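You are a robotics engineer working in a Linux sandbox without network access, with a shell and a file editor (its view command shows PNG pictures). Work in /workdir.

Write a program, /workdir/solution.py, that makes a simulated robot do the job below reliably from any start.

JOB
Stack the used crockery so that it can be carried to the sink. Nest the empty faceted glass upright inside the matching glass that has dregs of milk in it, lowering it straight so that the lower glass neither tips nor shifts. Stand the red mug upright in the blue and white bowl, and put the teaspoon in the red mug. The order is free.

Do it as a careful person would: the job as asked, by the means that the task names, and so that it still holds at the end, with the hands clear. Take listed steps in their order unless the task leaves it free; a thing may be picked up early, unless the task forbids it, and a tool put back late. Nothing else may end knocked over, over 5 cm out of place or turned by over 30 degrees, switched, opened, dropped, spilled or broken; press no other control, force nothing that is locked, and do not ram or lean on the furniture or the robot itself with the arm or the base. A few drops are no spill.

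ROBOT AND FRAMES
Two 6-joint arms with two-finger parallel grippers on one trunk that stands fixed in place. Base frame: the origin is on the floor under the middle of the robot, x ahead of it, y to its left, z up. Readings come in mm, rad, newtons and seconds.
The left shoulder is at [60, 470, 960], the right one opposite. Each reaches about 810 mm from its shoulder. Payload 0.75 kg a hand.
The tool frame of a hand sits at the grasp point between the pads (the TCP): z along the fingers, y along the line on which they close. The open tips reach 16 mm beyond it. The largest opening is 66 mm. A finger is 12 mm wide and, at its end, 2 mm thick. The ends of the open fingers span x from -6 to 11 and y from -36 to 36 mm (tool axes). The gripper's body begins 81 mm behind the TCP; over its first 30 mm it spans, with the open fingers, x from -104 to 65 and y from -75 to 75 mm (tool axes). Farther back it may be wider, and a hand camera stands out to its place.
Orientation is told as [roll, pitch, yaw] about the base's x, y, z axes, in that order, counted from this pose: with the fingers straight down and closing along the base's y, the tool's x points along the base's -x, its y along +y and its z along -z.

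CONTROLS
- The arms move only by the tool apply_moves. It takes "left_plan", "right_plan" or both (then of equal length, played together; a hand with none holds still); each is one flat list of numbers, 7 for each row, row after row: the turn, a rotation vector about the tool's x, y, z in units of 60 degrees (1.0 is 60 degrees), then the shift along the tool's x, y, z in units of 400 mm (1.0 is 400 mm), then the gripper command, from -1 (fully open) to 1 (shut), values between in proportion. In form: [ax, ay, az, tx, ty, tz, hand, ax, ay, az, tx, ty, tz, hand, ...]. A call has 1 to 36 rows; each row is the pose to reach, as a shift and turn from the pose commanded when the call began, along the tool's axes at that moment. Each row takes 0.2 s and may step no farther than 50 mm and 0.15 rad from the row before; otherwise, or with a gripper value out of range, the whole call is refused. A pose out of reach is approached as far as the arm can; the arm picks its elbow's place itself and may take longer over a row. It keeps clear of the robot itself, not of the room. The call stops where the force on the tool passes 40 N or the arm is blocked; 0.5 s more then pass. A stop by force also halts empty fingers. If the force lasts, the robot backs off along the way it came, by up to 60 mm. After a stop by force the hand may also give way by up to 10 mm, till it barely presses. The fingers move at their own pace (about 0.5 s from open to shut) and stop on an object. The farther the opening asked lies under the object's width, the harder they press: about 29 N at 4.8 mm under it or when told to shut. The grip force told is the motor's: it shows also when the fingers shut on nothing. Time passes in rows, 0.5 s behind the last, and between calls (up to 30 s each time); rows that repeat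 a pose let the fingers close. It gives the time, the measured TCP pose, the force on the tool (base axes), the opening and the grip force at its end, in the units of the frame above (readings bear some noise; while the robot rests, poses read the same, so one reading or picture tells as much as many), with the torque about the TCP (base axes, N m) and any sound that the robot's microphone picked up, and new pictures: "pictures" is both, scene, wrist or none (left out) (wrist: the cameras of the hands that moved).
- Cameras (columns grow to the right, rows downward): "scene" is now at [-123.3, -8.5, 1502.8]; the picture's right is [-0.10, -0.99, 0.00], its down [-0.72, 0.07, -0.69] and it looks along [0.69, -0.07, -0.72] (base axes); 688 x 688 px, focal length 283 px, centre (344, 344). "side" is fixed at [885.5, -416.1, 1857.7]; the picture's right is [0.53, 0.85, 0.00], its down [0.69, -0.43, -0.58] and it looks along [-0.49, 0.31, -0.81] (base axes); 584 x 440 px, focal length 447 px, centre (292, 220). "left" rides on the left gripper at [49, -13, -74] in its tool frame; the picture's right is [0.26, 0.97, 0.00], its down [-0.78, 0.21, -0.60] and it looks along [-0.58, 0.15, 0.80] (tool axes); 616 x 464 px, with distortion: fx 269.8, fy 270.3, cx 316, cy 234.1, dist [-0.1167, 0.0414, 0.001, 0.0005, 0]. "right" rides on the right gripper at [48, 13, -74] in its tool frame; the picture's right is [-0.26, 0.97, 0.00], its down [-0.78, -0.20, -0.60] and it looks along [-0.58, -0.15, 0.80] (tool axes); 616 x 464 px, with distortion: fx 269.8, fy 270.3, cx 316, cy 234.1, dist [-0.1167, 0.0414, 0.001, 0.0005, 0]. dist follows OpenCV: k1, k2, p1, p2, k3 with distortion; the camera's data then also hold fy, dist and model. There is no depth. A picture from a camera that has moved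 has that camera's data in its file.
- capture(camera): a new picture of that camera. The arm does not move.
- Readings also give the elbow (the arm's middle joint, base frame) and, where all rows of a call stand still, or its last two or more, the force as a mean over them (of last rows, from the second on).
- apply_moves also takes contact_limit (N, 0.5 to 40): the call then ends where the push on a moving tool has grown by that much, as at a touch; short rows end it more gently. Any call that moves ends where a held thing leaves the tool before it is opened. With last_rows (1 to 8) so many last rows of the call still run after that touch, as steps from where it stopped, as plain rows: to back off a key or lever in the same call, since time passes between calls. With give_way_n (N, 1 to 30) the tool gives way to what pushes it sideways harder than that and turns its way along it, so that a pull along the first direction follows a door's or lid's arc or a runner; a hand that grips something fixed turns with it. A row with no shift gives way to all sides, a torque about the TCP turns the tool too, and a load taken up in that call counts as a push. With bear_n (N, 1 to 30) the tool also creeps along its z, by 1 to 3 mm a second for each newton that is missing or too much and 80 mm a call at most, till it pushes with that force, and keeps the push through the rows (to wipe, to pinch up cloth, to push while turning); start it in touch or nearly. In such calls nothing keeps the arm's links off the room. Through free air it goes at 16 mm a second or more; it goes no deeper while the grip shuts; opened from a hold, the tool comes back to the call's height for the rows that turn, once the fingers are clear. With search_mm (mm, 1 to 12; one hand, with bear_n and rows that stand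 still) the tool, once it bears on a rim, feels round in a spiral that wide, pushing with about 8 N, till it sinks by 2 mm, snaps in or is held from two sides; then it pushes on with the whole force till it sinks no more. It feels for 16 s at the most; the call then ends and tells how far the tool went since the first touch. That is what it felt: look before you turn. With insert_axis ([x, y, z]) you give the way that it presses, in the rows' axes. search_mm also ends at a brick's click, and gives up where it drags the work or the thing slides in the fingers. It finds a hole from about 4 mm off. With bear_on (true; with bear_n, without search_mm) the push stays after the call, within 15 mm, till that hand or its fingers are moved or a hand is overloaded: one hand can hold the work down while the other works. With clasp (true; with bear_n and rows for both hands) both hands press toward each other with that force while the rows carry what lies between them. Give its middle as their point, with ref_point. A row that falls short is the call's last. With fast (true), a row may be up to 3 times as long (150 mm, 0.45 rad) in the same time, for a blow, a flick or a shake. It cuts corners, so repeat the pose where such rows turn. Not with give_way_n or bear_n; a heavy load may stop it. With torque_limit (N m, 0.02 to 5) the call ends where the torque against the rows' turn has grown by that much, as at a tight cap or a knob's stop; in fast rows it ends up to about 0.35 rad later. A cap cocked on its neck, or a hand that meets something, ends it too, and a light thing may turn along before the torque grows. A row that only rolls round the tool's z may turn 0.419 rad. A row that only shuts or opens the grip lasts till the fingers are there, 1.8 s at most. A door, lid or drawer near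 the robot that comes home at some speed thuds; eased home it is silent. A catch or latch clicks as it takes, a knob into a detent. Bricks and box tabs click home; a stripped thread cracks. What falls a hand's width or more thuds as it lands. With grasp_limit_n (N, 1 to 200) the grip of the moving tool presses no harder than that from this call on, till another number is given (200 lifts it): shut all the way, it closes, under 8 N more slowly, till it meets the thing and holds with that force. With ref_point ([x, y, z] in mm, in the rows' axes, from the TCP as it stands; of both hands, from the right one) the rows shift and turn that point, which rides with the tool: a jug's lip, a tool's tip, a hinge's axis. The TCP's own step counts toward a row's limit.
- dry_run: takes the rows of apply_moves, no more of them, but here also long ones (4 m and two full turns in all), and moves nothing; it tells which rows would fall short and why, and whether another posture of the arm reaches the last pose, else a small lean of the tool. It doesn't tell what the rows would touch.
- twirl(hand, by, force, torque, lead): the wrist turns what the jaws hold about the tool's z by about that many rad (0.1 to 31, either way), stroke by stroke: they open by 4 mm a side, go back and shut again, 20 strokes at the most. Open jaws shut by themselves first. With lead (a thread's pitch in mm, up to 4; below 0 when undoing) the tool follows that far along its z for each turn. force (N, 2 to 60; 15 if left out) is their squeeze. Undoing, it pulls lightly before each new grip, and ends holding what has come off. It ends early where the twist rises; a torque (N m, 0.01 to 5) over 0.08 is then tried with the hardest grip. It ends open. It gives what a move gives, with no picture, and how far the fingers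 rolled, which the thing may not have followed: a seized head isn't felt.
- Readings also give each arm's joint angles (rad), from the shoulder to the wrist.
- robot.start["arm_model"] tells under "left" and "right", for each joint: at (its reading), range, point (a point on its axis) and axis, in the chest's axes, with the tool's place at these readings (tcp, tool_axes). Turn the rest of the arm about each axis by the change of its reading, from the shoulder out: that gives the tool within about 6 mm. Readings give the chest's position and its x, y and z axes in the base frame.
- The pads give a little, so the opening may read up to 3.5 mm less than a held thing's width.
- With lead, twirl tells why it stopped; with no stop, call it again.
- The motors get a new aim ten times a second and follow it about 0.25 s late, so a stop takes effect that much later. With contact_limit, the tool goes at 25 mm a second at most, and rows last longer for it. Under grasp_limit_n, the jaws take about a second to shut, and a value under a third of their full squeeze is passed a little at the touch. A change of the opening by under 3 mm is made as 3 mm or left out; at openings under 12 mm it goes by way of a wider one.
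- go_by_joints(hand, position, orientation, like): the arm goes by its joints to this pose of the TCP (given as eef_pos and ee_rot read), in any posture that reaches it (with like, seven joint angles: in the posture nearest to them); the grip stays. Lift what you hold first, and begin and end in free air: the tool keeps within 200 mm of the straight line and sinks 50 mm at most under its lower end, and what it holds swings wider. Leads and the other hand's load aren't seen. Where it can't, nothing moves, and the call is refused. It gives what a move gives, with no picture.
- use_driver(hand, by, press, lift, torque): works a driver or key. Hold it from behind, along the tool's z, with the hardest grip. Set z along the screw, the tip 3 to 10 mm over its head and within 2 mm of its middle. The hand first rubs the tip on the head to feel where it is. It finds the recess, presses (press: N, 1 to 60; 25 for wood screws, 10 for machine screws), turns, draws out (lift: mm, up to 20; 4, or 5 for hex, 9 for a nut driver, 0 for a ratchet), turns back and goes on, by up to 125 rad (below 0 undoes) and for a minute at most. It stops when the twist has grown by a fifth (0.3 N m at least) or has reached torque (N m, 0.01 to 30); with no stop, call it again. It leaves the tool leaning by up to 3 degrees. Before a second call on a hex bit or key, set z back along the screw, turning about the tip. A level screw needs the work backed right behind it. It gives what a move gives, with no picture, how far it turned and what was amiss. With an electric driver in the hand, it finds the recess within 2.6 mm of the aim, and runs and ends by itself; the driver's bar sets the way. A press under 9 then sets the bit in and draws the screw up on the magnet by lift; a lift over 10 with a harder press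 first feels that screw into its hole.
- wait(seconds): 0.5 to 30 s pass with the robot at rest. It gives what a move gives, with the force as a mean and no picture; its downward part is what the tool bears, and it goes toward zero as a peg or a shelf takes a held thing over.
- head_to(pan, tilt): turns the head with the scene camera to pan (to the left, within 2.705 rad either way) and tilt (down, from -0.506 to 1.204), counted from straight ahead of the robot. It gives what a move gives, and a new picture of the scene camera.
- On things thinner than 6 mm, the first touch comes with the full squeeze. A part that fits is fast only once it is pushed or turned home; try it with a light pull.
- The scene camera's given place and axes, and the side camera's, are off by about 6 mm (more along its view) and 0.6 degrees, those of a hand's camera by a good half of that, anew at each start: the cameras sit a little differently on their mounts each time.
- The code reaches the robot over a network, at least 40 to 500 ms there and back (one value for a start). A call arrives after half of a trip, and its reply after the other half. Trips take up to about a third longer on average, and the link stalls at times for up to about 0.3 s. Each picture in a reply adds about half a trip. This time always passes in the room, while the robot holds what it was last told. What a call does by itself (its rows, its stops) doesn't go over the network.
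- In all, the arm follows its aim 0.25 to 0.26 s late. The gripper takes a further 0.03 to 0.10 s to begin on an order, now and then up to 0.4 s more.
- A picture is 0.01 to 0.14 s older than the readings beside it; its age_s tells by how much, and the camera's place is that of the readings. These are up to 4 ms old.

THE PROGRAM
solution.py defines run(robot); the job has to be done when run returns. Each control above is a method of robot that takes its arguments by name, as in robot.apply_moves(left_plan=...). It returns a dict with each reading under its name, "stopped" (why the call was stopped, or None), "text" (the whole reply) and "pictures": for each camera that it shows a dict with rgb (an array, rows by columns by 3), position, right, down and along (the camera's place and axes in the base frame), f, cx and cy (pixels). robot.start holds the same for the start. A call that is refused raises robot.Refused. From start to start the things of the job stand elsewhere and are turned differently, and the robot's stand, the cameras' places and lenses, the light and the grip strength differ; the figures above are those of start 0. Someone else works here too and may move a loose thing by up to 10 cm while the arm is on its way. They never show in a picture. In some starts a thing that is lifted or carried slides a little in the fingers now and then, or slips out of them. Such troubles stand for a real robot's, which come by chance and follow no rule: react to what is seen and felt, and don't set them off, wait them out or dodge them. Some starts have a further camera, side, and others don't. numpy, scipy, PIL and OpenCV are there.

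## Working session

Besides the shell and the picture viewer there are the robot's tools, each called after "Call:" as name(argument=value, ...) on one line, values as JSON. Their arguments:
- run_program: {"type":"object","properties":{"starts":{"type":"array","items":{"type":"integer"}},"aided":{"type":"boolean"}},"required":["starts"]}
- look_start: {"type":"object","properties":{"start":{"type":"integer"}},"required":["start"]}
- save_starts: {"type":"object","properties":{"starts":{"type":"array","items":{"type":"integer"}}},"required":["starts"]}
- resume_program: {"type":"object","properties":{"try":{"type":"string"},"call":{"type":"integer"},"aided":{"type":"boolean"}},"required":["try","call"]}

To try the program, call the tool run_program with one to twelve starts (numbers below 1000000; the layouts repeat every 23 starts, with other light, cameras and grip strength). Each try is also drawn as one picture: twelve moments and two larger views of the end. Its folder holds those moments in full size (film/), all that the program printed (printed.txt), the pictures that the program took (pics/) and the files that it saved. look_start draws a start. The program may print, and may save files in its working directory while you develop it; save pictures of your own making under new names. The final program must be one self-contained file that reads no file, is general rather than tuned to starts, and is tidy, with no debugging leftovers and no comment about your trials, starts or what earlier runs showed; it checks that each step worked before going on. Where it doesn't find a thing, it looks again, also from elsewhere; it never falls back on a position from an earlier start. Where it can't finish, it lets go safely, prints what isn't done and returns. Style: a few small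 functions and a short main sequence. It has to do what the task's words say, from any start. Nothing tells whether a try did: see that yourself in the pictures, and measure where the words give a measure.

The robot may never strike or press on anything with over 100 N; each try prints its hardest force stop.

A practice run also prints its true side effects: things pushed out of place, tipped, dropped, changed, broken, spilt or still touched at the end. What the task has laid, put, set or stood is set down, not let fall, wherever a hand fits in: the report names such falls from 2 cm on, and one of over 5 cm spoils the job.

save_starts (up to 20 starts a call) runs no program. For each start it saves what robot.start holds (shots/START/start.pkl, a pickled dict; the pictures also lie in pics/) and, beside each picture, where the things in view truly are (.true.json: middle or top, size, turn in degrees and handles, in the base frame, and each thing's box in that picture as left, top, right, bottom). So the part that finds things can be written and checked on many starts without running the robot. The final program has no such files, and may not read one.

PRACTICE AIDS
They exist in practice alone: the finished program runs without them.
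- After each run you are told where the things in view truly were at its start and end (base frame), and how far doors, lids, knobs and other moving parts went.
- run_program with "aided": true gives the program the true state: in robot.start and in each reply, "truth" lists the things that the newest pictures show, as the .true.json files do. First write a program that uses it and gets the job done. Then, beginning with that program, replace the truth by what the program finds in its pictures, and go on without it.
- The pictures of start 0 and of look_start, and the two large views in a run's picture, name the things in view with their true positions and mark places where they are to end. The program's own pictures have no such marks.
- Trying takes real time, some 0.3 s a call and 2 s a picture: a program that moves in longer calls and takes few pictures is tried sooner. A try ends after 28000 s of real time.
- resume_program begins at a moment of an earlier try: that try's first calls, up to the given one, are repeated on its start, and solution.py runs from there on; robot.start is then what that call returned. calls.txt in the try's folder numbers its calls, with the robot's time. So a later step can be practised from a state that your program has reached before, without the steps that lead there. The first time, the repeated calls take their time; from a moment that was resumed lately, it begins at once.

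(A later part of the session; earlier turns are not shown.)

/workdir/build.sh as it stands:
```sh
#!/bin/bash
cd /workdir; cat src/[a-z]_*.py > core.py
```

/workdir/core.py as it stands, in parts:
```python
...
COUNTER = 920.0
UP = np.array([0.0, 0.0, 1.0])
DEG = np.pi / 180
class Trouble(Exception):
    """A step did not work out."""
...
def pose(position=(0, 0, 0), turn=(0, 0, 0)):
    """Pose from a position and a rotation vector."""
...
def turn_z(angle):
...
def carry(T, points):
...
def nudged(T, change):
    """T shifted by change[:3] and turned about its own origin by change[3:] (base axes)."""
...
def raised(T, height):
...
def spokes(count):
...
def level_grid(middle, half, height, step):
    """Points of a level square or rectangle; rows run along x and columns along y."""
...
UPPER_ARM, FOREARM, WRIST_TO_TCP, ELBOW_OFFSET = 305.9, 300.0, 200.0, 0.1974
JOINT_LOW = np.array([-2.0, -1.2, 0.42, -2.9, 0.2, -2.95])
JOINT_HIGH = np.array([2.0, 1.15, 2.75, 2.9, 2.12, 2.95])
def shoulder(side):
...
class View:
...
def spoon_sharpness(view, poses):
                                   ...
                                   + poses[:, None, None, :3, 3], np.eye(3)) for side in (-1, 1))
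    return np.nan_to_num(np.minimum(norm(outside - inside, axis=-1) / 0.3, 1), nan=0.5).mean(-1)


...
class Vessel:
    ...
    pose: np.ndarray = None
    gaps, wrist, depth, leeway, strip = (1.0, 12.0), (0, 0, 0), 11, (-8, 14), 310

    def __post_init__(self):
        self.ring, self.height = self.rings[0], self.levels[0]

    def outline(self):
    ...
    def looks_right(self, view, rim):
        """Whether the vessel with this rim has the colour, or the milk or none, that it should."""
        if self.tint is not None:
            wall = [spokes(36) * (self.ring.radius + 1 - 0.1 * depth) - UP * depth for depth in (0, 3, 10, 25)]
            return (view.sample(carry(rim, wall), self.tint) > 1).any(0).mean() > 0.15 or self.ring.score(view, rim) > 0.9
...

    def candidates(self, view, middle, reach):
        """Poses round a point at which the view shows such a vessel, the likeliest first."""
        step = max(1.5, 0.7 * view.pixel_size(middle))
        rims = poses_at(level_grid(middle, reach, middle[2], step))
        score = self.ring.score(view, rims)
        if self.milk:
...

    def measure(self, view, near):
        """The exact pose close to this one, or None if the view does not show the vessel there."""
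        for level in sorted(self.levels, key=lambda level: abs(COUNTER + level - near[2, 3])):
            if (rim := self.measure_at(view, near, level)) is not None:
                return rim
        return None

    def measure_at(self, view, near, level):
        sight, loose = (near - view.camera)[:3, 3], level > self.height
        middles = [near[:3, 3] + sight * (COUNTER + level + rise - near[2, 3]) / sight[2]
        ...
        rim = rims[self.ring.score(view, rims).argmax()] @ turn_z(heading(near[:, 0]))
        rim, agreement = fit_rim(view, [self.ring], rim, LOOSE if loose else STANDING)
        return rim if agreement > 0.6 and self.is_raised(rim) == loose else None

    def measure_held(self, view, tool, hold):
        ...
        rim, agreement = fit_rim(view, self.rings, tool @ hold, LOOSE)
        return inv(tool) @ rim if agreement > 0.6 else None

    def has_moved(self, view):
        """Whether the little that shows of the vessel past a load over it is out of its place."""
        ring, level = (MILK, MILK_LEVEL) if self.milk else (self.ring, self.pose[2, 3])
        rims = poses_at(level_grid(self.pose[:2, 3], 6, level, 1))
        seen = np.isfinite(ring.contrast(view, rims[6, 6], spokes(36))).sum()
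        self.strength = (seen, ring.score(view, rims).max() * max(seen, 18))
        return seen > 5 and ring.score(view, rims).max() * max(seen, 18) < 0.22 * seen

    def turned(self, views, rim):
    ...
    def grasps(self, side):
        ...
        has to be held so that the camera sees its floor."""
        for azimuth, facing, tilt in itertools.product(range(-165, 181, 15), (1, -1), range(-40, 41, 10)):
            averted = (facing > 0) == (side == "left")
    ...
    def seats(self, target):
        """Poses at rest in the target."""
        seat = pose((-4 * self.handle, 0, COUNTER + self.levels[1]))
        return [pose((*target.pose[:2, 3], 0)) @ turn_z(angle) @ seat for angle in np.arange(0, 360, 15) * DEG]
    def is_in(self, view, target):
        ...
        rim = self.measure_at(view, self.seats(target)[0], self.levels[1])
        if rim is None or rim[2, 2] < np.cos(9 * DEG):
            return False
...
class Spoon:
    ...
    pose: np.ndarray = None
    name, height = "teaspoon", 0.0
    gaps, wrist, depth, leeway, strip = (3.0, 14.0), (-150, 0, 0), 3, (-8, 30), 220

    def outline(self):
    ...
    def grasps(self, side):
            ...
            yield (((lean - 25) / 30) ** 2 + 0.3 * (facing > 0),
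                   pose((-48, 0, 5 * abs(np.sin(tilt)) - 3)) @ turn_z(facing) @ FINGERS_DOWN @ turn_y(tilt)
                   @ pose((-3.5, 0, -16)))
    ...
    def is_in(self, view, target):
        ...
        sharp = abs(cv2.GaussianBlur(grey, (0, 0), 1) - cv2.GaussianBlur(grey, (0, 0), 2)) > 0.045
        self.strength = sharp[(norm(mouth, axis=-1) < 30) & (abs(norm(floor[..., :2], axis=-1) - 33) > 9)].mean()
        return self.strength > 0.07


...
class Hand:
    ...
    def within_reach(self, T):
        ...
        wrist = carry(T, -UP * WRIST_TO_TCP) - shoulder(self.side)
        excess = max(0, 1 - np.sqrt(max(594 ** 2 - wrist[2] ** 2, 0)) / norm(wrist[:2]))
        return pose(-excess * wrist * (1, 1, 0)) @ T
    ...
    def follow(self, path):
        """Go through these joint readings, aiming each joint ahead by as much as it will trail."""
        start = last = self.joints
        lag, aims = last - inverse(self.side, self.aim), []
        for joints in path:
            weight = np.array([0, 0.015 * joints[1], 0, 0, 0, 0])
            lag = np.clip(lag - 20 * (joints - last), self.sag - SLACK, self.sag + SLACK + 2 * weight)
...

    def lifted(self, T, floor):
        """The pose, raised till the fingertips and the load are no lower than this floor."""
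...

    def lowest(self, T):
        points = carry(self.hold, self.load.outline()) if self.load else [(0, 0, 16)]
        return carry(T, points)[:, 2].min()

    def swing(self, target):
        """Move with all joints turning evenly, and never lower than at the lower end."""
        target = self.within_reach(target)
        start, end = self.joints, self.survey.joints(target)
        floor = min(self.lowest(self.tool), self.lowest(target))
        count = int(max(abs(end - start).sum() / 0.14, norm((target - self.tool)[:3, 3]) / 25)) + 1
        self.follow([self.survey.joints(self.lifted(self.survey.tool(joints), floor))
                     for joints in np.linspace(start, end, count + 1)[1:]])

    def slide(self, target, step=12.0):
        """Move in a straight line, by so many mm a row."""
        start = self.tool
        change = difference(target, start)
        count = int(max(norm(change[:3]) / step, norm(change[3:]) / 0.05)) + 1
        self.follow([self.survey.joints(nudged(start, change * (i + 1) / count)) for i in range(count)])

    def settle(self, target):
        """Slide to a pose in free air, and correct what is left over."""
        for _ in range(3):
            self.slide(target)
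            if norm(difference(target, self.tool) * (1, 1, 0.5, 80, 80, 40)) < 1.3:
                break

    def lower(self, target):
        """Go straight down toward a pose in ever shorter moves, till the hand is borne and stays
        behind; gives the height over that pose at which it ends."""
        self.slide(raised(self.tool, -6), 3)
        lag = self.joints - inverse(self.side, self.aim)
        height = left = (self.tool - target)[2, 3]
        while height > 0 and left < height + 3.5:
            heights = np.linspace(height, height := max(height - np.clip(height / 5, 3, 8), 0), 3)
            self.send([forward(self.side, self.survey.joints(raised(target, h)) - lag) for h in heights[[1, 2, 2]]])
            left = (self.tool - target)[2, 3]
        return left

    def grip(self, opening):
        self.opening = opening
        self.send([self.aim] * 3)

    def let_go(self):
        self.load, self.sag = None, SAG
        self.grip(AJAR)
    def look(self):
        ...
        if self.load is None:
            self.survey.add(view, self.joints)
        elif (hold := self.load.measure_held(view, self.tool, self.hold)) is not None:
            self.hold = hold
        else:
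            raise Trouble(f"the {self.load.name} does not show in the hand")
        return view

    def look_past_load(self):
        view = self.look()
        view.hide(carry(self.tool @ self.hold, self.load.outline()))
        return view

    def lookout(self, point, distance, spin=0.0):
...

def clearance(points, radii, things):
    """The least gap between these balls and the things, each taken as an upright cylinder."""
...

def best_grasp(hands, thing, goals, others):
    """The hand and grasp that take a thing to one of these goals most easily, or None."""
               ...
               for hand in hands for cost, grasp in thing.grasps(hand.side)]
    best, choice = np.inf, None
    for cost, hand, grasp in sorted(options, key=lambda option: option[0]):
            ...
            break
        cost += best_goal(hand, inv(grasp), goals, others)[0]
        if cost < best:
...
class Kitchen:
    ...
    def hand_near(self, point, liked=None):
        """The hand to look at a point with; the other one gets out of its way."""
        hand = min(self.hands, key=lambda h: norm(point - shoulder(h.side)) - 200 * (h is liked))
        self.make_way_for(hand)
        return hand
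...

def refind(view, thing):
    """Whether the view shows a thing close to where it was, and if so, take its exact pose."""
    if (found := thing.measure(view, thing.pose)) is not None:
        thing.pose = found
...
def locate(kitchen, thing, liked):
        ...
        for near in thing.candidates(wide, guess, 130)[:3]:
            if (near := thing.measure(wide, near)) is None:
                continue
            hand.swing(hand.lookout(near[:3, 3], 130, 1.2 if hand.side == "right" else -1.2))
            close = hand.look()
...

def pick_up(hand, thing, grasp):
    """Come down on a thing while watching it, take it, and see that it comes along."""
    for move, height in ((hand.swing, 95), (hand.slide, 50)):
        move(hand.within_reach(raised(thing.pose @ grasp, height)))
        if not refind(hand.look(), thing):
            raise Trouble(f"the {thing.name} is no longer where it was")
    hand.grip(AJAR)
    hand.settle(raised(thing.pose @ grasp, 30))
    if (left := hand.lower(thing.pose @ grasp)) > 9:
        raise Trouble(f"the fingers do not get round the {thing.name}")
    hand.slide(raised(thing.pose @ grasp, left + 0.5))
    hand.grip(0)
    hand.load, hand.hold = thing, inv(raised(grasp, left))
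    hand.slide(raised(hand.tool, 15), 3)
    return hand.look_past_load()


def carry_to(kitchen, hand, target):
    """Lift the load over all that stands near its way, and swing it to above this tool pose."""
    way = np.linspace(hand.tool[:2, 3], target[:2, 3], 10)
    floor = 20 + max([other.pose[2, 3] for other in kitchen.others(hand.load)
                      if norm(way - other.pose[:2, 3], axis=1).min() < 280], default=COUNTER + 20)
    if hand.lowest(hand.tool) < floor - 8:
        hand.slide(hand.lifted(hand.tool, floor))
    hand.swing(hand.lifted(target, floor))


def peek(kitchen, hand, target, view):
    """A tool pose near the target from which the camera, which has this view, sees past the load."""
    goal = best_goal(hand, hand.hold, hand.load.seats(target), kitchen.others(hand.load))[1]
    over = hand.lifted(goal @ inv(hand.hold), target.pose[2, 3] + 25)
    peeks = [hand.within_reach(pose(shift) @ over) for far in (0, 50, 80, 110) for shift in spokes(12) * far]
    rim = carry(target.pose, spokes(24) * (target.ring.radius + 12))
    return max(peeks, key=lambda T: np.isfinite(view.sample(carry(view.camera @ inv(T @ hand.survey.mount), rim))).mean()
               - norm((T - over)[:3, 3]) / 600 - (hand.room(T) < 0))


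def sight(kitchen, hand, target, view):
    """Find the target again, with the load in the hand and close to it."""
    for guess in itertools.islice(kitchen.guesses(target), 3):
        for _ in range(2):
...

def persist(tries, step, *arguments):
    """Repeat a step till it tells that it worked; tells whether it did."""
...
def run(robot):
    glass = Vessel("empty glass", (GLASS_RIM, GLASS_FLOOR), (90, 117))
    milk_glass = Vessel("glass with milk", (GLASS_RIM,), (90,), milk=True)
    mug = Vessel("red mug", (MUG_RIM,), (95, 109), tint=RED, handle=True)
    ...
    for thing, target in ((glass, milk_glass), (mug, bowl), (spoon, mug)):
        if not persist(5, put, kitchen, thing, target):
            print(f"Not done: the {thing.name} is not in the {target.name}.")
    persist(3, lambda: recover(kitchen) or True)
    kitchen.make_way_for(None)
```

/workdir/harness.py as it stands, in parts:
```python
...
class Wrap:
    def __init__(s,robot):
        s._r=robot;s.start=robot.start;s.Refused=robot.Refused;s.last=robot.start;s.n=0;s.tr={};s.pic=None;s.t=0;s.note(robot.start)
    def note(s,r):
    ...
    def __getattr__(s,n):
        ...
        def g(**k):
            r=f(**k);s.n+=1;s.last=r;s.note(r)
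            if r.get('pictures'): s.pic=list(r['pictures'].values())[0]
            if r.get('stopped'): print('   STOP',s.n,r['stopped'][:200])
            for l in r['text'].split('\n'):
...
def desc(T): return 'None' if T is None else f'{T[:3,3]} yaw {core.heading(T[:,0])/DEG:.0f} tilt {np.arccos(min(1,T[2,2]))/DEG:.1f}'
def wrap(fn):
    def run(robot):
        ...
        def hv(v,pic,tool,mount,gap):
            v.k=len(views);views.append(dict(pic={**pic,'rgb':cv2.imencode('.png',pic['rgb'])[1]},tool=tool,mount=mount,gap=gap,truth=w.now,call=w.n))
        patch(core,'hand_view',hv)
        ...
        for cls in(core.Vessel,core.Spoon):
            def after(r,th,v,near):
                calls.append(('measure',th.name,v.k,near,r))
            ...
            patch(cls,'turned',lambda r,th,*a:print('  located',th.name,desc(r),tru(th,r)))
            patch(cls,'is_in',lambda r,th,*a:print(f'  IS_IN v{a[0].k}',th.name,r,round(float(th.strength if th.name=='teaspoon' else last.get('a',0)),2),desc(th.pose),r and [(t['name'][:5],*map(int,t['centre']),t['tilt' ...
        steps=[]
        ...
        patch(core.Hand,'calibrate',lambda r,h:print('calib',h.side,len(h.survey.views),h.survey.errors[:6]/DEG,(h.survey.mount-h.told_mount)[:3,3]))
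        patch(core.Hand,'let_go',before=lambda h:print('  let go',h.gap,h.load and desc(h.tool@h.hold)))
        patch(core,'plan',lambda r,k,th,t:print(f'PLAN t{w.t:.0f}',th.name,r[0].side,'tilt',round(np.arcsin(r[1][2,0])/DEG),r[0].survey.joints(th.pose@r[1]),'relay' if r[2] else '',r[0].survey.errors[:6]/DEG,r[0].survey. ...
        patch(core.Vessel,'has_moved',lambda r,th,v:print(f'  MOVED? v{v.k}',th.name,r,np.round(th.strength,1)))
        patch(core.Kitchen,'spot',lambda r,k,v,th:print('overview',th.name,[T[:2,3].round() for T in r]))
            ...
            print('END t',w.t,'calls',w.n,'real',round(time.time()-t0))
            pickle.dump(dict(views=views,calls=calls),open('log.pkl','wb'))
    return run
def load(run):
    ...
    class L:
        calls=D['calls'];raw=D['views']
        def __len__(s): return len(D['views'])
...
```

```bash
cd /workdir; cp -r src src_bak5; python3 - <<'E'
import re
def sub(path,old,new,count=1):
    s=open(path).read()
    assert old in s,(path,old)
    open(path,'w').write(s.replace(old,new,count))
sub('src/a_geom.py','JOINT_LOW = np.array([-2.0, -1.2, 0.42,','WRIST_REACH = 577.0\nJOINT_LOW = np.array([-2.0, -1.2, 0.8,')

d='src/d_things.py'
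sub(d,'''    gaps, wrist, depth, leeway, strip = (1.0, 12.0), (0, 0, 0), 11, (-8, 14), 310

    def __post_init__(self):
        self.ring, self.height = self.rings[0], self.levels[0]
''','''    gaps, wrist, sink, depth, leeway, strip = (1.0, 12.0), (0, 0, 0), 0, 11, (-8, 14), 310

    def __post_init__(self):
        self.ring, self.height, self.opaque = self.rings[0], self.levels[0], self.tint is not None
''')
sub(d,'''        if self.tint is not None:
            wall''','''        if self.opaque:
            wall''')
sub(d,'''    def measure(self, view, near):
        """The exact pose close to this one, or None if the view does not show the vessel there."""
        for level in sorted(self.levels, key=lambda level: abs(COUNTER + level - near[2, 3])):
            if (rim := self.measure_at(view, near, level)) is not None:
                return rim
        return None

    def measure_at(self, view, near, level):
''','''    def measure(self, view, near, doubt=STANDING):
        """The exact pose close to this one, or None if the view does not show the vessel there."""
        for level in sorted(self.levels, key=lambda level: abs(COUNTER + level - near[2, 3])):
            if (rim := self.measure_at(view, near, level, doubt)) is not None:
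                return rim
        return None

    def measure_at(self, view, near, level, doubt=STANDING):
''')
sub(d,'''        rim, agreement = fit_rim(view, [self.ring], rim, LOOSE if loose else STANDING)
        return rim if agreement > 0.6 and self.is_raised(rim) == loose else None
''','''        rim, agreement = fit_rim(view, self.rings[:2], rim, LOOSE if loose else doubt)
        return rim if agreement > 0.52 and (self.is_raised(rim) or not loose) else None
''')
sub(d,'return inv(tool) @ rim if agreement > 0.6 else None','return inv(tool) @ rim if agreement > 0.45 else None')
sub(d,'''        """Whether the little that shows of the vessel past a load over it is out of its place."""
        ring, level = (MILK, MILK_LEVEL) if self.milk else (self.ring, self.pose[2, 3])
        rims = poses_at(level_grid(self.pose[:2, 3], 6, level, 1))
        seen = np.isfinite(ring.contrast(view, rims[6, 6], spokes(36))).sum()
        self.strength = (seen, ring.score(view, rims).max() * max(seen, 18))
        return seen > 5 and ring.score(view, rims).max() * max(seen, 18) < 0.22 * seen
''','''        """Whether the little that shows past a load over the vessel rules out that it is in its place."""
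        ring, level = (MILK, MILK_LEVEL) if self.milk else (self.ring, self.pose[2, 3])
        rims = poses_at(level_grid(self.pose[:2, 3], 6, level, 1))
        contrast = np.clip(ring.contrast(view, rims[:, :, None], spokes(90)), -0.3, 1)
        return np.nansum(0.2 - contrast, -1).min() > 0.6
''')
sub(d,'range(-40, 41, 10)','range(-40, 51, 10)')
sub(d,'-4 * self.handle','-6.5 * self.handle')
sub(d,'np.cos(9 * DEG)','np.cos(11 * DEG)')
sub(d,'''LOOSE = ''','''CLOSE_BY = np.array([5, 5, 3, 1e-5, 1e-5, 1e-5])
LOOSE = ''')
sub(d,'''    name, height = "teaspoon", 0.0
    gaps, wrist, depth, leeway, strip = (3.0, 14.0), (-150, 0, 0), 3, (-8, 30), 220
''','''    name, height, opaque = "teaspoon", 0.0, True
    gaps, wrist, sink, depth, leeway, strip = (3.0, 14.0), (-150, 0, 0), 8, 8, (-8, 30), 220
''')
sub(d,'''    def candidates(self, view, middle, reach):
        return match_spoon(view, middle, reach)

    def measure(self, view, near):
''','''    def looks_right(self, view, T):
        return True

    def candidates(self, view, middle, reach):
        return match_spoon(view, middle, reach)

    def measure(self, view, near, doubt=STANDING):
''')
sub(d,'5 * abs(np.sin(tilt)) - 3))','5 * abs(np.sin(tilt))))')
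sub(d,'''        self.strength = sharp[(norm(mouth, axis=-1) < 30) & (abs(norm(floor[..., :2], axis=-1) - 33) > 9)].mean()
        return self.strength > 0.07
''','''        return sharp[(norm(mouth, axis=-1) < 30) & (abs(norm(floor[..., :2], axis=-1) - 33) > 9)].mean() > 0.07
''')
sub('src/c_find.py','/ 0.3, 1), nan=0.5)','/ 0.3, 1), nan=0.65)')

e='src/e_hand.py'
sub(e,'594 ** 2','WRIST_REACH ** 2')
s=open(e).read()
a,b=s.index('    def lifted('),s.index('    def slide(')
s=s[:a]+'''    def lowest(self, T):
        """The height of the lowest point of the load, or else of the fingertips, at this pose."""
        points = carry(self.hold, self.load.outline()) if self.load else [(0, 0, 16)]
        return carry(T, points)[:, 2].min()

    def at_height(self, T, floor):
        return self.within_reach(raised(T, floor - self.lowest(T)))

    def lifted(self, T, floor):
        return self.at_height(T, max(floor, self.lowest(T)))

    def arc(self, target):
        """The tool poses from here to the target if all joints turn evenly."""
        start, end = self.joints, self.survey.joints(target)
        count = int(max(abs(end - start).sum() / 0.14, norm((target - self.tool)[:3, 3]) / 25)) + 1
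        return [self.survey.tool(joints) for joints in np.linspace(start, end, count + 1)]

    def route(self, target):
        """That arc, bent so that the load goes straight and leans no more than at its ends."""
        arc = self.arc(target)
        for T, between in zip(arc, np.linspace(arc[0], target, len(arc))):
            T = pose(turn=np.cross(T[:3, :3] @ between[2, :3], UP)) @ T
            yield pose(((between - T) @ self.hold)[:3, 3]) @ T

    def swing(self, target):
        """Move along the arc to a pose, but never lower than at the lower end."""
        target = self.within_reach(target)
        floor = min(self.lowest(self.tool), self.lowest(target))
        self.follow([self.lifted(T, floor) for T in self.arc(target)[1:]])

'''+s[b:]
a,b=s.index('    def lower('),s.index('    def grip(')
s=s[:a]+'''    def lower(self, target):
        """Go straight down toward a pose in ever shorter moves till the hand is borne and stays
        behind, and stop pressing; gives the height over that pose at which it ends."""
        def aim_at(*heights):
            self.send([forward(self.side, self.survey.joints(raised(target, h)) - lag) for h in heights])
            return (self.tool - target)[2, 3]

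        self.slide(raised(self.tool, -6), 3)
        lag, pressed = self.joints - inverse(self.side, self.aim), -6
        height = left = (self.tool - target)[2, 3]
        while left > 1.5 and pressed < (4 if self.load and left < 25 else 7):
            step = np.clip(left / 4.5, 3, 8)
            height -= step
            sunk = left - (left := aim_at(height + step / 2, height, height))
            pressed = 0 if sunk > step / 2 else pressed + step - sunk
        return aim_at(height + pressed) if pressed > 2 else left

'''+s[b:]
open(e,'w').write(s)
sub(e,'''        """Go through these joint readings, aiming each joint ahead by as much as it will trail."""
        start = last = self.joints
        lag, aims = last - inverse(self.side, self.aim), []
        for joints in path:
''','''        """Go through these true poses, aiming each joint ahead by as much as it will trail."""
        start = last = self.joints
        lag, aims = last - inverse(self.side, self.aim), []
        for joints in map(self.survey.joints, path):
''')
sub(e,'self.follow([self.survey.joints(nudged(start, change * (i + 1) / count)) for i in range(count)])','self.follow([nudged(start, change * (i + 1) / count) for i in range(count)])')
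sub(e,'''            self.survey.add(view, self.joints)
        elif (hold := self.load.measure_held(view, self.tool, self.hold)) is not None:
            self.hold = hold
        else:
            raise Trouble(f"the {self.load.name} does not show in the hand")
        return view

    def look_past_load(self):
        view = self.look()
        view.hide(carry(self.tool @ self.hold, self.load.outline()))
        return view
''','''            self.survey.add(view, self.joints)
            return view
        if (hold := self.load.measure_held(view, self.tool, self.hold)) is None:
            raise Trouble(f"the {self.load.name} does not show in the hand")
        self.hold = hold
        if self.load.opaque:
            view.hide(carry(self.tool @ hold, self.load.outline()))
        return view
''')

f='src/f_plan.py'
s=open(f).read()
s=s[:s.index('def clearance(')]+'''def offsets(points, things):
    """How far each point lies beside and above each thing, taken as an upright cylinder."""
    outlines = [carry(thing.pose, thing.outline()) for thing in things]
    circles = [cv2.minEnclosingCircle(outline[:, :2].astype(np.float32)) for outline in outlines]
    return (np.array([norm(points[:, :2] - middle, axis=1) - radius for middle, radius in circles]),
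            np.array([points[:, 2] - outline[:, 2].max() for outline in outlines]))


def clearance(points, radii, things):
    """The least gap between these balls and the things."""
    return (norm(np.maximum(offsets(points, things), 0), axis=0) - radii).min()


def headroom(points, radii, things, margin):
    """How far these balls have to rise to pass over the counter and all things within a margin."""
    aside, above = offsets(points, things)
    return (radii - np.where(aside < radii + margin, above, points[:, 2] - COUNTER)).max()


def hover_height(thing, goal, others):
    """From how far over a goal a thing has to come down straight."""
    return 14 + headroom(carry(goal, thing.outline()), 0, others, 10)


def pose_cost(hand, T, others, rise=0):
    """How awkward it is for the hand to come down by this rise to a pose; infinite if it cannot."""
    room = min(hand.room(T), hand.room(raised(T, max(rise, 28))),
               hand.room(hand.within_reach(raised(T, 110))) + 0.1)
    if room < 0:
        return np.inf
    balls, radii = carry(T, HAND_BALLS[:, :3]), HAND_BALLS[:, 3]
    gap = min(clearance(balls, radii, others), (balls[:, 2] - radii).min() - COUNTER + 5)
    return np.inf if gap < 3 else 4 * max(0.3 - room, 0) + max(20 - gap, 0) / 10


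def best_goal(hand, thing, hold, goals, others):
    """The cheapest of these poses to bring a thing to that is held so, as (cost, goal)."""
    rise = hover_height(thing, goals[0], others)
    costs = [pose_cost(hand, goal @ inv(hold), others, rise) for goal in goals]
    travels = [abs(hand.survey.joints(goal @ inv(hold)) - hand.joints).max() for goal in goals]
    best = np.argmin(np.add(costs, 0.2 * np.array(travels)))
    return costs[best], goals[best]


'''+s[s.index('def best_grasp('):].replace('best_goal(hand, inv(grasp)','best_goal(hand, thing, inv(grasp)')
open(f,'w').write(s)

g='src/g_job.py'
sub(g,'''        hand = min(self.hands, key=lambda h: norm(point - shoulder(h.side)) - 200 * (h is liked))
''','''        nearest = min(self.hands, key=lambda hand: norm(point - shoulder(hand.side)))
        hand = liked if liked and norm(point - shoulder(liked.side)) < 700 else nearest
''')
sub(g,'''def refind(view, thing):
    """Whether the view shows a thing close to where it was, and if so, take its exact pose."""
    if (found := thing.measure(view, thing.pose)) is not None:''','''def refind(view, thing, doubt=STANDING):
    """Whether the view shows a thing close to where it was, and if so, take its exact pose."""
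    if (found := thing.measure(view, thing.pose, doubt)) is not None:''')
sub(g,'''            if (near := thing.measure(wide, near)) is None:
                continue
''','''            near = thing.measure(wide, near)
            if near is None or near[0, 3] > kitchen.edge + thing.strip or not thing.looks_right(wide, near):
                continue
''')
s=open(g).read()
a,b=s.index('def pick_up('),s.index('def persist(')
s=s[:a]+'''def pick_up(hand, thing, grasp):
    """Come down on a thing while watching it, take it, and see that it comes along."""
    for move, height in ((hand.swing, 95), (hand.slide, 50)):
        move(hand.within_reach(raised(thing.pose @ grasp, height)))
        if not refind(hand.look(), thing, CLOSE_BY):
            raise Trouble(f"the {thing.name} is no longer where it was")
    hand.grip(AJAR)
    hand.settle(raised(thing.pose @ grasp, 28))
    if (short := hand.lower(raised(thing.pose @ grasp, -thing.sink)) - thing.sink) > 8:
        raise Trouble(f"the fingers do not get round the {thing.name}")
    hand.grip(0)
    hand.load, hand.hold = thing, inv(raised(grasp, short))
    hand.slide(raised(hand.tool, 15), 3)
    hand.look()


def carry_to(kitchen, hand, goal):
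    """Carry the load to over a goal, low over the counter till something stands near its way."""
    balls = np.r_[HAND_BALLS, [(*point, 0) for point in carry(hand.hold, hand.load.outline())]]
    path, floor = [hand.tool], hand.lowest(hand.tool)
    for T in hand.route(goal @ inv(hand.hold)):
        needed = 22 + hand.lowest(T) + headroom(carry(T, balls[:, :3]), balls[:, 3], kitchen.others(hand.load), 60)
        while floor < needed - 2:
            floor = min(floor + 25, needed)
            path.append(hand.at_height(path[-1], floor))
        path.append(hand.at_height(T, floor))
    hand.follow(path[1:])


def hover(kitchen, hand, goals):
    """Bring the load over the easiest of these goals, and give that goal."""
    cost, goal = best_goal(hand, hand.load, hand.hold, goals, kitchen.others(hand.load))
    if cost == np.inf:
        raise Trouble(f"the {hand.side} hand cannot reach where the {hand.load.name} is to go")
    carry_to(kitchen, hand, goal)
    return goal


def set_down(kitchen, hand, goal, leeway):
    """Lower the load straight till it is borne, let go if that is at about the goal, and withdraw."""
    thing, target = hand.load, goal @ inv(hand.hold)
    hand.settle(hand.within_reach(raised(target, hover_height(thing, goal, kitchen.others(thing)))))
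    if not leeway[0] < hand.lower(raised(target, -thing.depth)) - thing.depth < leeway[1]:
        raise Trouble(f"the {thing.name} does not come to rest where it should")
    thing.pose = goal
    withdraw(hand)


def withdraw(hand):
    hand.let_go()
    hand.slide(raised(hand.tool, 25), 5)
    hand.slide(hand.lifted(hand.tool, CLEAR_OF_ALL))
    hand.grip(WIDE_OPEN)


def put(kitchen, thing, target):
    """Put a thing into its target, or at least nearer to it; tells whether it is in."""
    recover(kitchen)
    saw_target, view = locate(kitchen, target, None)
    if thing.is_in(view, target):
        return True
    saw_thing, _ = locate(kitchen, thing, saw_target)
    hand, grasp, stopovers = plan(kitchen, thing, target)
    if hand is not saw_target and not stopovers:
        _, view = locate(kitchen, target, hand)
    if hand is not saw_thing:
        locate(kitchen, thing, hand)
    kitchen.make_way_for(hand)
    pick_up(hand, thing, grasp)
    if stopovers:
        set_down(kitchen, hand, hover(kitchen, hand, stopovers), thing.leeway)
        return False
    refind(view, target)  # The hand has since learnt better from where it took that view.
    seat = hover(kitchen, hand, thing.seats(target))
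    if target.has_moved(hand.look()):
        raise Trouble(f"the {target.name} is no longer where it was")
    set_down(kitchen, hand, seat, thing.leeway)
    hand.swing(hand.lookout(target.pose[:3, 3], 160))
    refind(view := hand.look(), target)
    return thing.is_in(view, target)


def recover(kitchen):
    """After trouble, put back what is still held and bring the hands clear."""
    for hand in kitchen.hands:
        if thing := hand.load:
            carry_to(kitchen, hand, thing.pose)
            set_down(kitchen, hand, thing.pose, (-20, 35))
        if hand.opening < WIDE_OPEN or hand.lowest(hand.tool) < CLEAR_OF_ALL - 10:
            withdraw(hand)
    return True


'''+s[b:]
open(g,'w').write(s)
sub(g,'(GLASS_RIM, GLASS_FLOOR), (90, 117)','(GLASS_RIM, GLASS_LEDGE, GLASS_FLOOR), (90, 117)')
sub(g,'(GLASS_RIM,), (90,), milk','(GLASS_RIM, GLASS_LEDGE), (90,), milk')
sub(g,'persist(5, put','persist(7, put')
sub(g,'persist(3, lambda: recover(kitchen) or True)','persist(3, recover, kitchen)')

h='harness.py'
sub(h,"cv2.imencode('.png',pic['rgb'])[1]","cv2.imencode('.jpg',pic['rgb'],[cv2.IMWRITE_JPEG_QUALITY,97,cv2.IMWRITE_JPEG_SAMPLING_FACTOR,cv2.IMWRITE_JPEG_SAMPLING_FACTOR_444])[1]")
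sub(h,"def after(r,th,v,near):","def after(r,th,v,near,*a):")
sub(h,"round(float(th.strength if th.name=='teaspoon' else last.get('a',0)),2)","round(float(last.get('a',0)),2)")
sub(h,"print(f'  MOVED? v{v.k}',th.name,r,np.round(th.strength,1))","(calls.append(('moved',th.name,v.k,th.pose,None)),print(f'  MOVED? v{v.k}',th.name,r,moved_stat(th,v)))")
sub(h,"def wrap(fn):","""def moved_stat(th,v):
    ring,level=(core.MILK,core.MILK_LEVEL) if th.milk else (th.ring,th.pose[2,3])
    c=np.clip(ring.contrast(v,core.poses_at(core.level_grid(th.pose[:2,3],6,level,1))[:,:,None],core.spokes(90)),-.3,1)
    s=np.nansum(.2-c,-1);i=np.unravel_index(s.argmin(),s.shape)
    return f'sum {s.min():.1f} seen {np.isfinite(c[i]).sum()} at {np.array(i)-6}'
def wrap(fn):""")
sub(h,"""            r=f(**k);s.n+=1;s.last=r;s.note(r)
""","""            r=f(**k);s.n+=1;s.last=r;s.note(r)
            s.log.append((s.n,n,{a:np.float32(b) if 'plan' in a else b for a,b in k.items()},{a:b for a,b in r.items() if a not in('pictures','text')}))
""")
sub(h,"s._r=robot;","s._r=robot;s.log=[];")
sub(h,"dict(views=views,calls=calls)","dict(views=views,calls=calls,moves=w.log)")
sub(h,"calls=D['calls'];","calls=D['calls'];moves=D.get('moves');")
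sub(h,"desc(h.tool@h.hold)))\n","desc(h.tool@h.hold)))\n        patch(core,'carry_to',lambda r,k,h,g:print(f'  carried c{w.n} t{w.t:.0f} lowest',round(h.lowest(h.tool)-920),'off',(h.tool@h.hold-g)[:2,3],h.joints))\n")
E
./build.sh; cat > t14.py <<'E'
from harness import *
from core import *
from t12 import truth
import time
class R: pass
def things():
    return dict(bowl=Vessel('bowl',(BOWL_RIM,),(68,),tint=BLUE),mug=Vessel('mug',(MUG_RIM,),(95,109),tint=RED,handle=True),milk=Vessel('m',(GLASS_RIM,GLASS_LEDGE),(90,),milk=True),glass=Vessel('g',(GLASS_RIM,GLASS_LEDGE,GLASS_FLOOR),(90,117)),spoon=Spoon())
def setup(s):
    r=R();r.start=pickle.load(open(f'shots/{s}/start.pkl','rb'));T=truth(s)
    K=things();k=Kitchen.__new__(Kitchen);k.things=list(K.values());k.edge=find_edge(View(r.start['pictures']['scene']));k.hands=[Hand(r,x,k.edge) for x in('left','right')]
    for n,t in K.items():
        c=centre(T[n]);c[2]=920+t.height;t.pose=pose(c)@turn_z(T[n]['yaw']*DEG if n in('mug','spoon') else 0)
    return k,K
if __name__=='__main__':
  for s in (map(int,sys.argv[1:]) if sys.argv[1:] else range(23)):
    k,K=setup(s);t0=time.time();out=[]
    for a,b in(('glass','milk'),('mug','bowl'),('spoon','mug')):
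        th=K[a];oth=k.others(th)
        for n in range(4):
            try: h,g,stop=plan(k,th,K[b])
            except Trouble as e: out.append(f'{a} NONE');th.pose=th.seats(K[b])[0];break
            G=th.pose@g;gc,goal=best_goal(h,th,inv(g),stop or th.seats(K[b]),oth);E=goal@g
            out.append(f'{a} {h.side[0]} t{np.arcsin(G[2,0])/DEG:.0f} e{h.survey.joints(G)[2]:.1f}>{h.survey.joints(raised(E,hover_height(th,goal,oth)))[2]:.1f} c{pose_cost(h,G,oth):.1f}>{gc:.1f}'+(f' RELAY{goal[:2,3].round()}' if stop else ''));th.pose=goal
            if not stop: break
    print(s,int(k.edge),' | '.join(out),round(time.time()-t0,1))
E
python3 t14.py
```

```text
0 387 glass r t20 e1.0>1.2 c0.7>0.0 | mug l t50 e1.0>1.3 c0.7>0.0 | spoon l t20 e0.9>1.5 c1.1>0.0 RELAY[487. 400.] | spoon l t-0 e1.7>1.2 c0.7>0.1 1.2
1 237 glass r t10 e1.1>1.2 c0.7>0.0 | mug l t-0 e1.5>1.8 c0.0>0.0 | spoon l t-10 e2.0>2.0 c0.0>0.0 0.4
2 378 glass r t20 e1.5>1.5 c0.0>0.0 | mug l t20 e1.4>1.5 c0.0>0.0 | spoon l t-30 e1.4>1.3 c0.0>0.0 0.4
3 321 glass r t10 e1.0>1.2 c1.0>0.0 | mug l t30 e1.4>1.7 c0.1>0.0 | spoon l t-15 e1.3>1.7 c0.0>0.0 0.4
4 282 glass r t-0 e1.5>1.3 c0.0>0.0 | mug l t30 e1.4>1.6 c0.1>0.0 | spoon l t-25 e2.0>1.4 c0.0>0.0 0.4
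5 390 glass r t10 e1.3>1.3 c0.5>0.0 | mug l t40 e1.4>1.4 c0.1>0.0 | spoon l t-25 e1.5>1.2 c0.0>0.0 0.4
6 321 glass r t-0 e1.5>1.3 c0.0>0.0 | mug l t30 e1.4>1.5 c0.0>0.0 | spoon l t5 e1.3>1.5 c0.2>0.4 0.4
7 387 glass r t10 e1.1>1.4 c0.7>0.0 | mug l t50 e1.0>1.4 c0.7>0.0 | spoon r t15 e1.0>1.0 c0.7>0.7 RELAY[ 447. -100.] | spoon l t-40 e1.0>1.1 c1.0>0.0 0.8
8 288 glass r t-0 e1.5>1.3 c0.0>0.0 | mug l t30 e1.1>1.5 c0.7>0.0 | spoon l t-25 e2.0>1.3 c0.0>0.0 0.5
9 327 glass r t20 e1.6>1.2 c0.0>0.0 | mug l t30 e1.1>1.5 c0.7>0.0 | spoon l t-5 e1.5>1.6 c0.1>0.0 0.4
10 279 glass r t10 e1.1>1.4 c0.7>0.0 | mug l t30 e1.1>1.7 c0.7>0.0 | spoon l t-5 e1.3>1.8 c0.1>0.0 0.4
11 336 glass r t10 e1.4>1.5 c0.0>0.0 | mug l t30 e1.5>1.6 c0.0>0.0 | spoon l t-35 e1.3>1.4 c0.1>0.0 0.4
12 327 glass r t20 e1.5>0.9 c0.0>0.7 | mug l t40 e1.4>1.5 c0.0>0.0 | spoon l t-20 e1.8>1.3 c0.0>0.0 0.7
13 327 glass r t10 e1.5>1.2 c0.0>0.0 | mug l t30 e1.4>1.4 c0.1>0.0 | spoon l t5 e1.0>1.5 c0.7>0.6 0.6
14 330 glass r t20 e1.2>1.2 c0.7>0.0 | mug l t30 e1.5>1.4 c0.0>0.0 | spoon l t-10 e1.0>1.6 c0.7>0.0 0.4
15 387 glass r t20 e1.5>0.8 c0.0>1.2 | mug l t50 e1.0>1.5 c0.8>0.0 | spoon l t15 e1.0>1.6 c0.7>1.6 0.9
16 336 glass r t20 e1.4>0.9 c0.0>0.7 | mug l t30 e1.5>1.4 c0.0>0.0 | spoon l t-5 e1.0>2.1 c0.8>0.7 0.7
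17 330 glass r t30 e1.1>1.3 c0.7>0.0 | mug l t20 e1.0>1.5 c1.0>0.0 | spoon r t-45 e1.2>1.0 c0.8>1.0 RELAY[430.  50.] | spoon l t-25 e1.4>1.4 c0.0>0.0 1.3
18 273 glass r t10 e1.1>1.3 c0.7>0.0 | mug l t30 e1.5>1.4 c0.0>0.0 | spoon l t-25 e2.1>1.5 c0.0>0.0 0.4
19 387 glass r t30 e1.4>1.2 c0.0>0.0 | mug l t40 e1.1>1.3 c0.7>0.0 | spoon l t-0 e1.0>1.2 c0.7>0.1 0.4
20 276 glass r t-0 e1.7>1.3 c0.0>0.0 | mug l t30 e1.4>1.5 c0.0>0.0 | spoon l t15 e1.0>1.7 c0.9>1.6 0.9
21 378 glass r t10 e1.0>1.3 c0.8>0.0 | mug l t30 e1.4>1.5 c0.0>0.0 | spoon l t-15 e1.0>1.4 c0.7>0.0 0.4
22 264 glass r t-0 e1.8>1.4 c0.0>0.0 | mug r t50 e1.4>0.9 c0.0>0.9 | spoon r t-5 e1.7>0.9 c0.0>1.0 1.6
```

```bash
cd /workdir; python3 - <<'E'
def sub(path,old,new,count=1):
    s=open(path).read()
    assert old in s,(path,old)
    open(path,'w').write(s.replace(old,new,count))
f='src/f_plan.py'
sub(f,'''    if room < 0:
        return np.inf
''','''    if room < -0.12:
        return np.inf
''')
sub(f,'''    return np.inf if gap < 3 else 4 * max(0.3 - room, 0) + max(20 - gap, 0) / 10
''','''    if gap < 0:
        return np.inf
    return 4 * max(0.3 - room, 0) + max(20 - gap, 0) / 10 + TOO_TIGHT * (room < 0.03 or gap < 4)
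''')
sub(f,'best, choice = np.inf, None','best, choice = TOO_TIGHT, None')
sub(f,'''

def offsets(''','''TOO_TIGHT = 10.0  # A cost that no plan accepts, but that a load already in the hand may have to pay.


def offsets(''')
E
./build.sh; python3 t14.py 0 7 12 15 16 17 20 22
cat > t36.py <<'E'
from harness import *
from core import *
import core,re,t14
A={}
f0=core.fit_rim
def fr(*a):
    r=f0(*a);A['a']=r[1];A['T']=r[0];return r
core.fit_rim=fr
K=t14.things();N={'empty glass':'glass','glass with milk':'milk','red mug':'mug','bowl':'bowl'}
for run in ('011_start20','011_start0','011_start17','011_start22'):
    L=load(run);txt=open(f'runs/{run}/printed.txt').read()
    P={}
    for c in L.calls:
        if c[0]=='measure' and c[4] is not None: P[c[1],c[2]]=c[4]
    for m in re.finditer(r'IS_IN v(\d+) (empty glass) (\w+)',txt):
        k=int(m[1]);v=L[k];K['milk'].pose=[T for (n,j),T in P.items() if n=='glass with milk' and j<=k][-1]
        r=K['glass'].is_in(v,K['milk']);print(run,k,'was',m[3],'now',r,round(A['a'],2),desc(A['T']))
    for c in L.calls:
        if c[0]=='measure' and 'glass' in c[1] and L.raw[c[2]]['gap']>60:
            v=L[c[2]];th=K[N[c[1]]];near=c[3]
            r=th.measure_at(v,near,90);a=A['a'];r2=th.measure_at(v,near,90,CLOSE_BY);a2=A['a'];z=A['T'][2,3]
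            th.measure_at(v,pose((40,30,0))@near,90);a3=A['a']
            print('   ',c[2],c[1],f'{a:.2f} close {a2:.2f} z {z-1010:.1f} | 50mm off {a3:.2f}')
E
python3 t36.py
```

```text
0 387 glass r t20 e1.0>1.2 c0.7>0.0 | mug l t50 e1.0>1.3 c0.7>0.0 | spoon l t20 e0.9>1.5 c1.1>0.0 RELAY[487. 400.] | spoon l t-0 e1.7>1.2 c0.7>0.1 1.2
7 387 glass r t10 e1.1>1.4 c0.7>0.0 | mug l t50 e1.0>1.4 c0.7>0.0 | spoon r t15 e1.0>1.0 c0.7>0.7 RELAY[ 447. -100.] | spoon l t-40 e1.0>1.1 c1.0>0.0 0.8
12 327 glass r t20 e1.5>0.9 c0.0>0.7 | mug l t40 e1.4>1.5 c0.0>0.0 | spoon l t-20 e1.8>1.3 c0.0>0.0 0.7
15 387 glass r t30 e1.5>1.1 c0.0>0.3 | mug l t50 e1.0>1.5 c0.8>0.0 | spoon l t-15 e1.0>1.6 c0.9>1.6 1.0
16 336 glass r t20 e1.4>0.9 c0.0>0.7 | mug l t30 e1.5>1.4 c0.0>0.0 | spoon l t-5 e1.0>2.1 c0.8>0.7 0.7
17 330 glass r t30 e1.1>1.3 c0.7>0.0 | mug l t20 e1.0>1.5 c1.0>0.0 | spoon r t-45 e1.2>1.0 c0.8>1.0 RELAY[430.  50.] | spoon l t-25 e1.4>1.4 c0.0>0.0 1.2
20 276 glass r t-0 e1.7>1.3 c0.0>0.0 | mug l t30 e1.4>1.5 c0.0>0.0 | spoon l t-15 e0.9>1.7 c1.0>1.6 0.8
22 264 glass r t-0 e1.8>1.4 c0.0>0.0 | mug r t50 e1.4>0.9 c0.0>0.9 | spoon r t-5 e1.7>0.9 c0.0>1.0 1.5
011_start20 7 was False now False 0.32 [ 481.4 -385.3 1036.4] yaw -0 tilt 5.3
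011_start20 12 was False now False 0.33 [ 481.6 -386.1 1039.6] yaw -0 tilt 2.9
011_start20 20 was True now True 0.88 [ 479.9 -398.5 1042.7] yaw 0 tilt 0.4
    6 glass with milk 0.76 close 0.77 z -2.4 | 50mm off 0.08
    7 glass with milk 0.74 close 0.78 z -3.3 | 50mm off 0.11
    8 empty glass 0.71 close 0.73 z -4.2 | 50mm off 0.12
    9 empty glass 0.77 close 0.83 z -3.8 | 50mm off 0.12
    10 empty glass 0.75 close 0.85 z -4.0 | 50mm off 0.19
    11 glass with milk 0.73 close 0.72 z -0.4 | 50mm off 0.12
    12 glass with milk 0.82 close 0.81 z -1.0 | 50mm off 0.14
    13 empty glass 0.79 close 0.80 z -0.7 | 50mm off 0.06
    14 empty glass 0.79 close 0.85 z -3.1 | 50mm off 0.15
    15 empty glass 0.80 close 0.87 z -3.4 | 50mm off 0.17
    16 empty glass 0.81 close 0.91 z -3.0 | 50mm off 0.20
    20 glass with milk 0.67 close 0.68 z -0.8 | 50mm off 0.10
011_start0 7 was False now False 0.34 [ 526.2 -391.5 1039.8] yaw 0 tilt 9.5
011_start0 13 was False now False 0.39 [ 542.  -389.5 1036.6] yaw -0 tilt 3.8
011_start0 21 was True now True 0.81 [ 543.7 -401.6 1036.8] yaw 0 tilt 2.0
    6 glass with milk 0.69 close 0.69 z 0.3 | 50mm off 0.09
    7 glass with milk 0.73 close 0.73 z -1.4 | 50mm off 0.13
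    8 empty glass 0.56 close 0.56 z 0.3 | 50mm off 0.12
    9 empty glass 0.73 close 0.73 z -1.4 | 50mm off 0.14
    10 empty glass 0.82 close 0.84 z -1.1 | 50mm off 0.14
    11 empty glass 0.20 close 0.26 z 0.7 | 50mm off 0.20
    12 glass with milk 0.68 close 0.69 z -0.1 | 50mm off 0.11
    13 glass with milk 0.69 close 0.71 z -0.3 | 50mm off 0.12
    14 empty glass 0.73 close 0.75 z -0.1 | 50mm off 0.11
    15 empty glass 0.82 close 0.82 z 0.9 | 50mm off 0.13
    16 empty glass 0.81 close 0.79 z -1.2 | 50mm off 0.15
    17 empty glass 0.81 close 0.88 z -1.6 | 50mm off 0.16
    21 glass with milk 0.58 close 0.57 z 0.0 | 50mm off 0.13
011_start17 7 was False now False 0.42 [ 471.5 -340.2 1039. ] yaw -0 tilt 4.6
011_start17 15 was True now True 0.83 [ 464.2 -352.1 1039.2] yaw 0 tilt 3.0
    6 glass with milk 0.82 close 0.82 z 0.2 | 50mm off 0.11
    7 glass with milk 0.81 close 0.82 z -3.3 | 50mm off 0.14
    8 empty glass 0.58 close 0.59 z -2.6 | 50mm off 0.06
    9 empty glass 0.67 close 0.68 z -1.3 | 50mm off 0.07
    10 empty glass 0.74 close 0.77 z -1.6 | 50mm off 0.14
    11 empty glass 0.95 close 0.94 z -1.5 | 50mm off 0.15
    15 glass with milk 0.58 close 0.69 z -6.7 | 50mm off 0.13
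011_start22 7 was False now False 0.39 [ 414.1 -395.6 1036.6] yaw -0 tilt 4.2
011_start22 15 was True now True 0.86 [ 407.1 -404.9 1040.6] yaw 0 tilt 1.6
    6 glass with milk 0.74 close 0.78 z -2.5 | 50mm off 0.22
    7 glass with milk 0.84 close 0.86 z -1.1 | 50mm off 0.12
    8 empty glass 0.77 close 0.77 z 0.7 | 50mm off 0.12
    9 empty glass 0.82 close 0.82 z -0.1 | 50mm off 0.11
    10 empty glass 0.85 close 0.86 z -1.2 | 50mm off 0.12
    11 empty glass 0.84 close 0.89 z -1.0 | 50mm off 0.22
    15 glass with milk 0.65 close 0.76 z -3.9 | 50mm off 0.18
```

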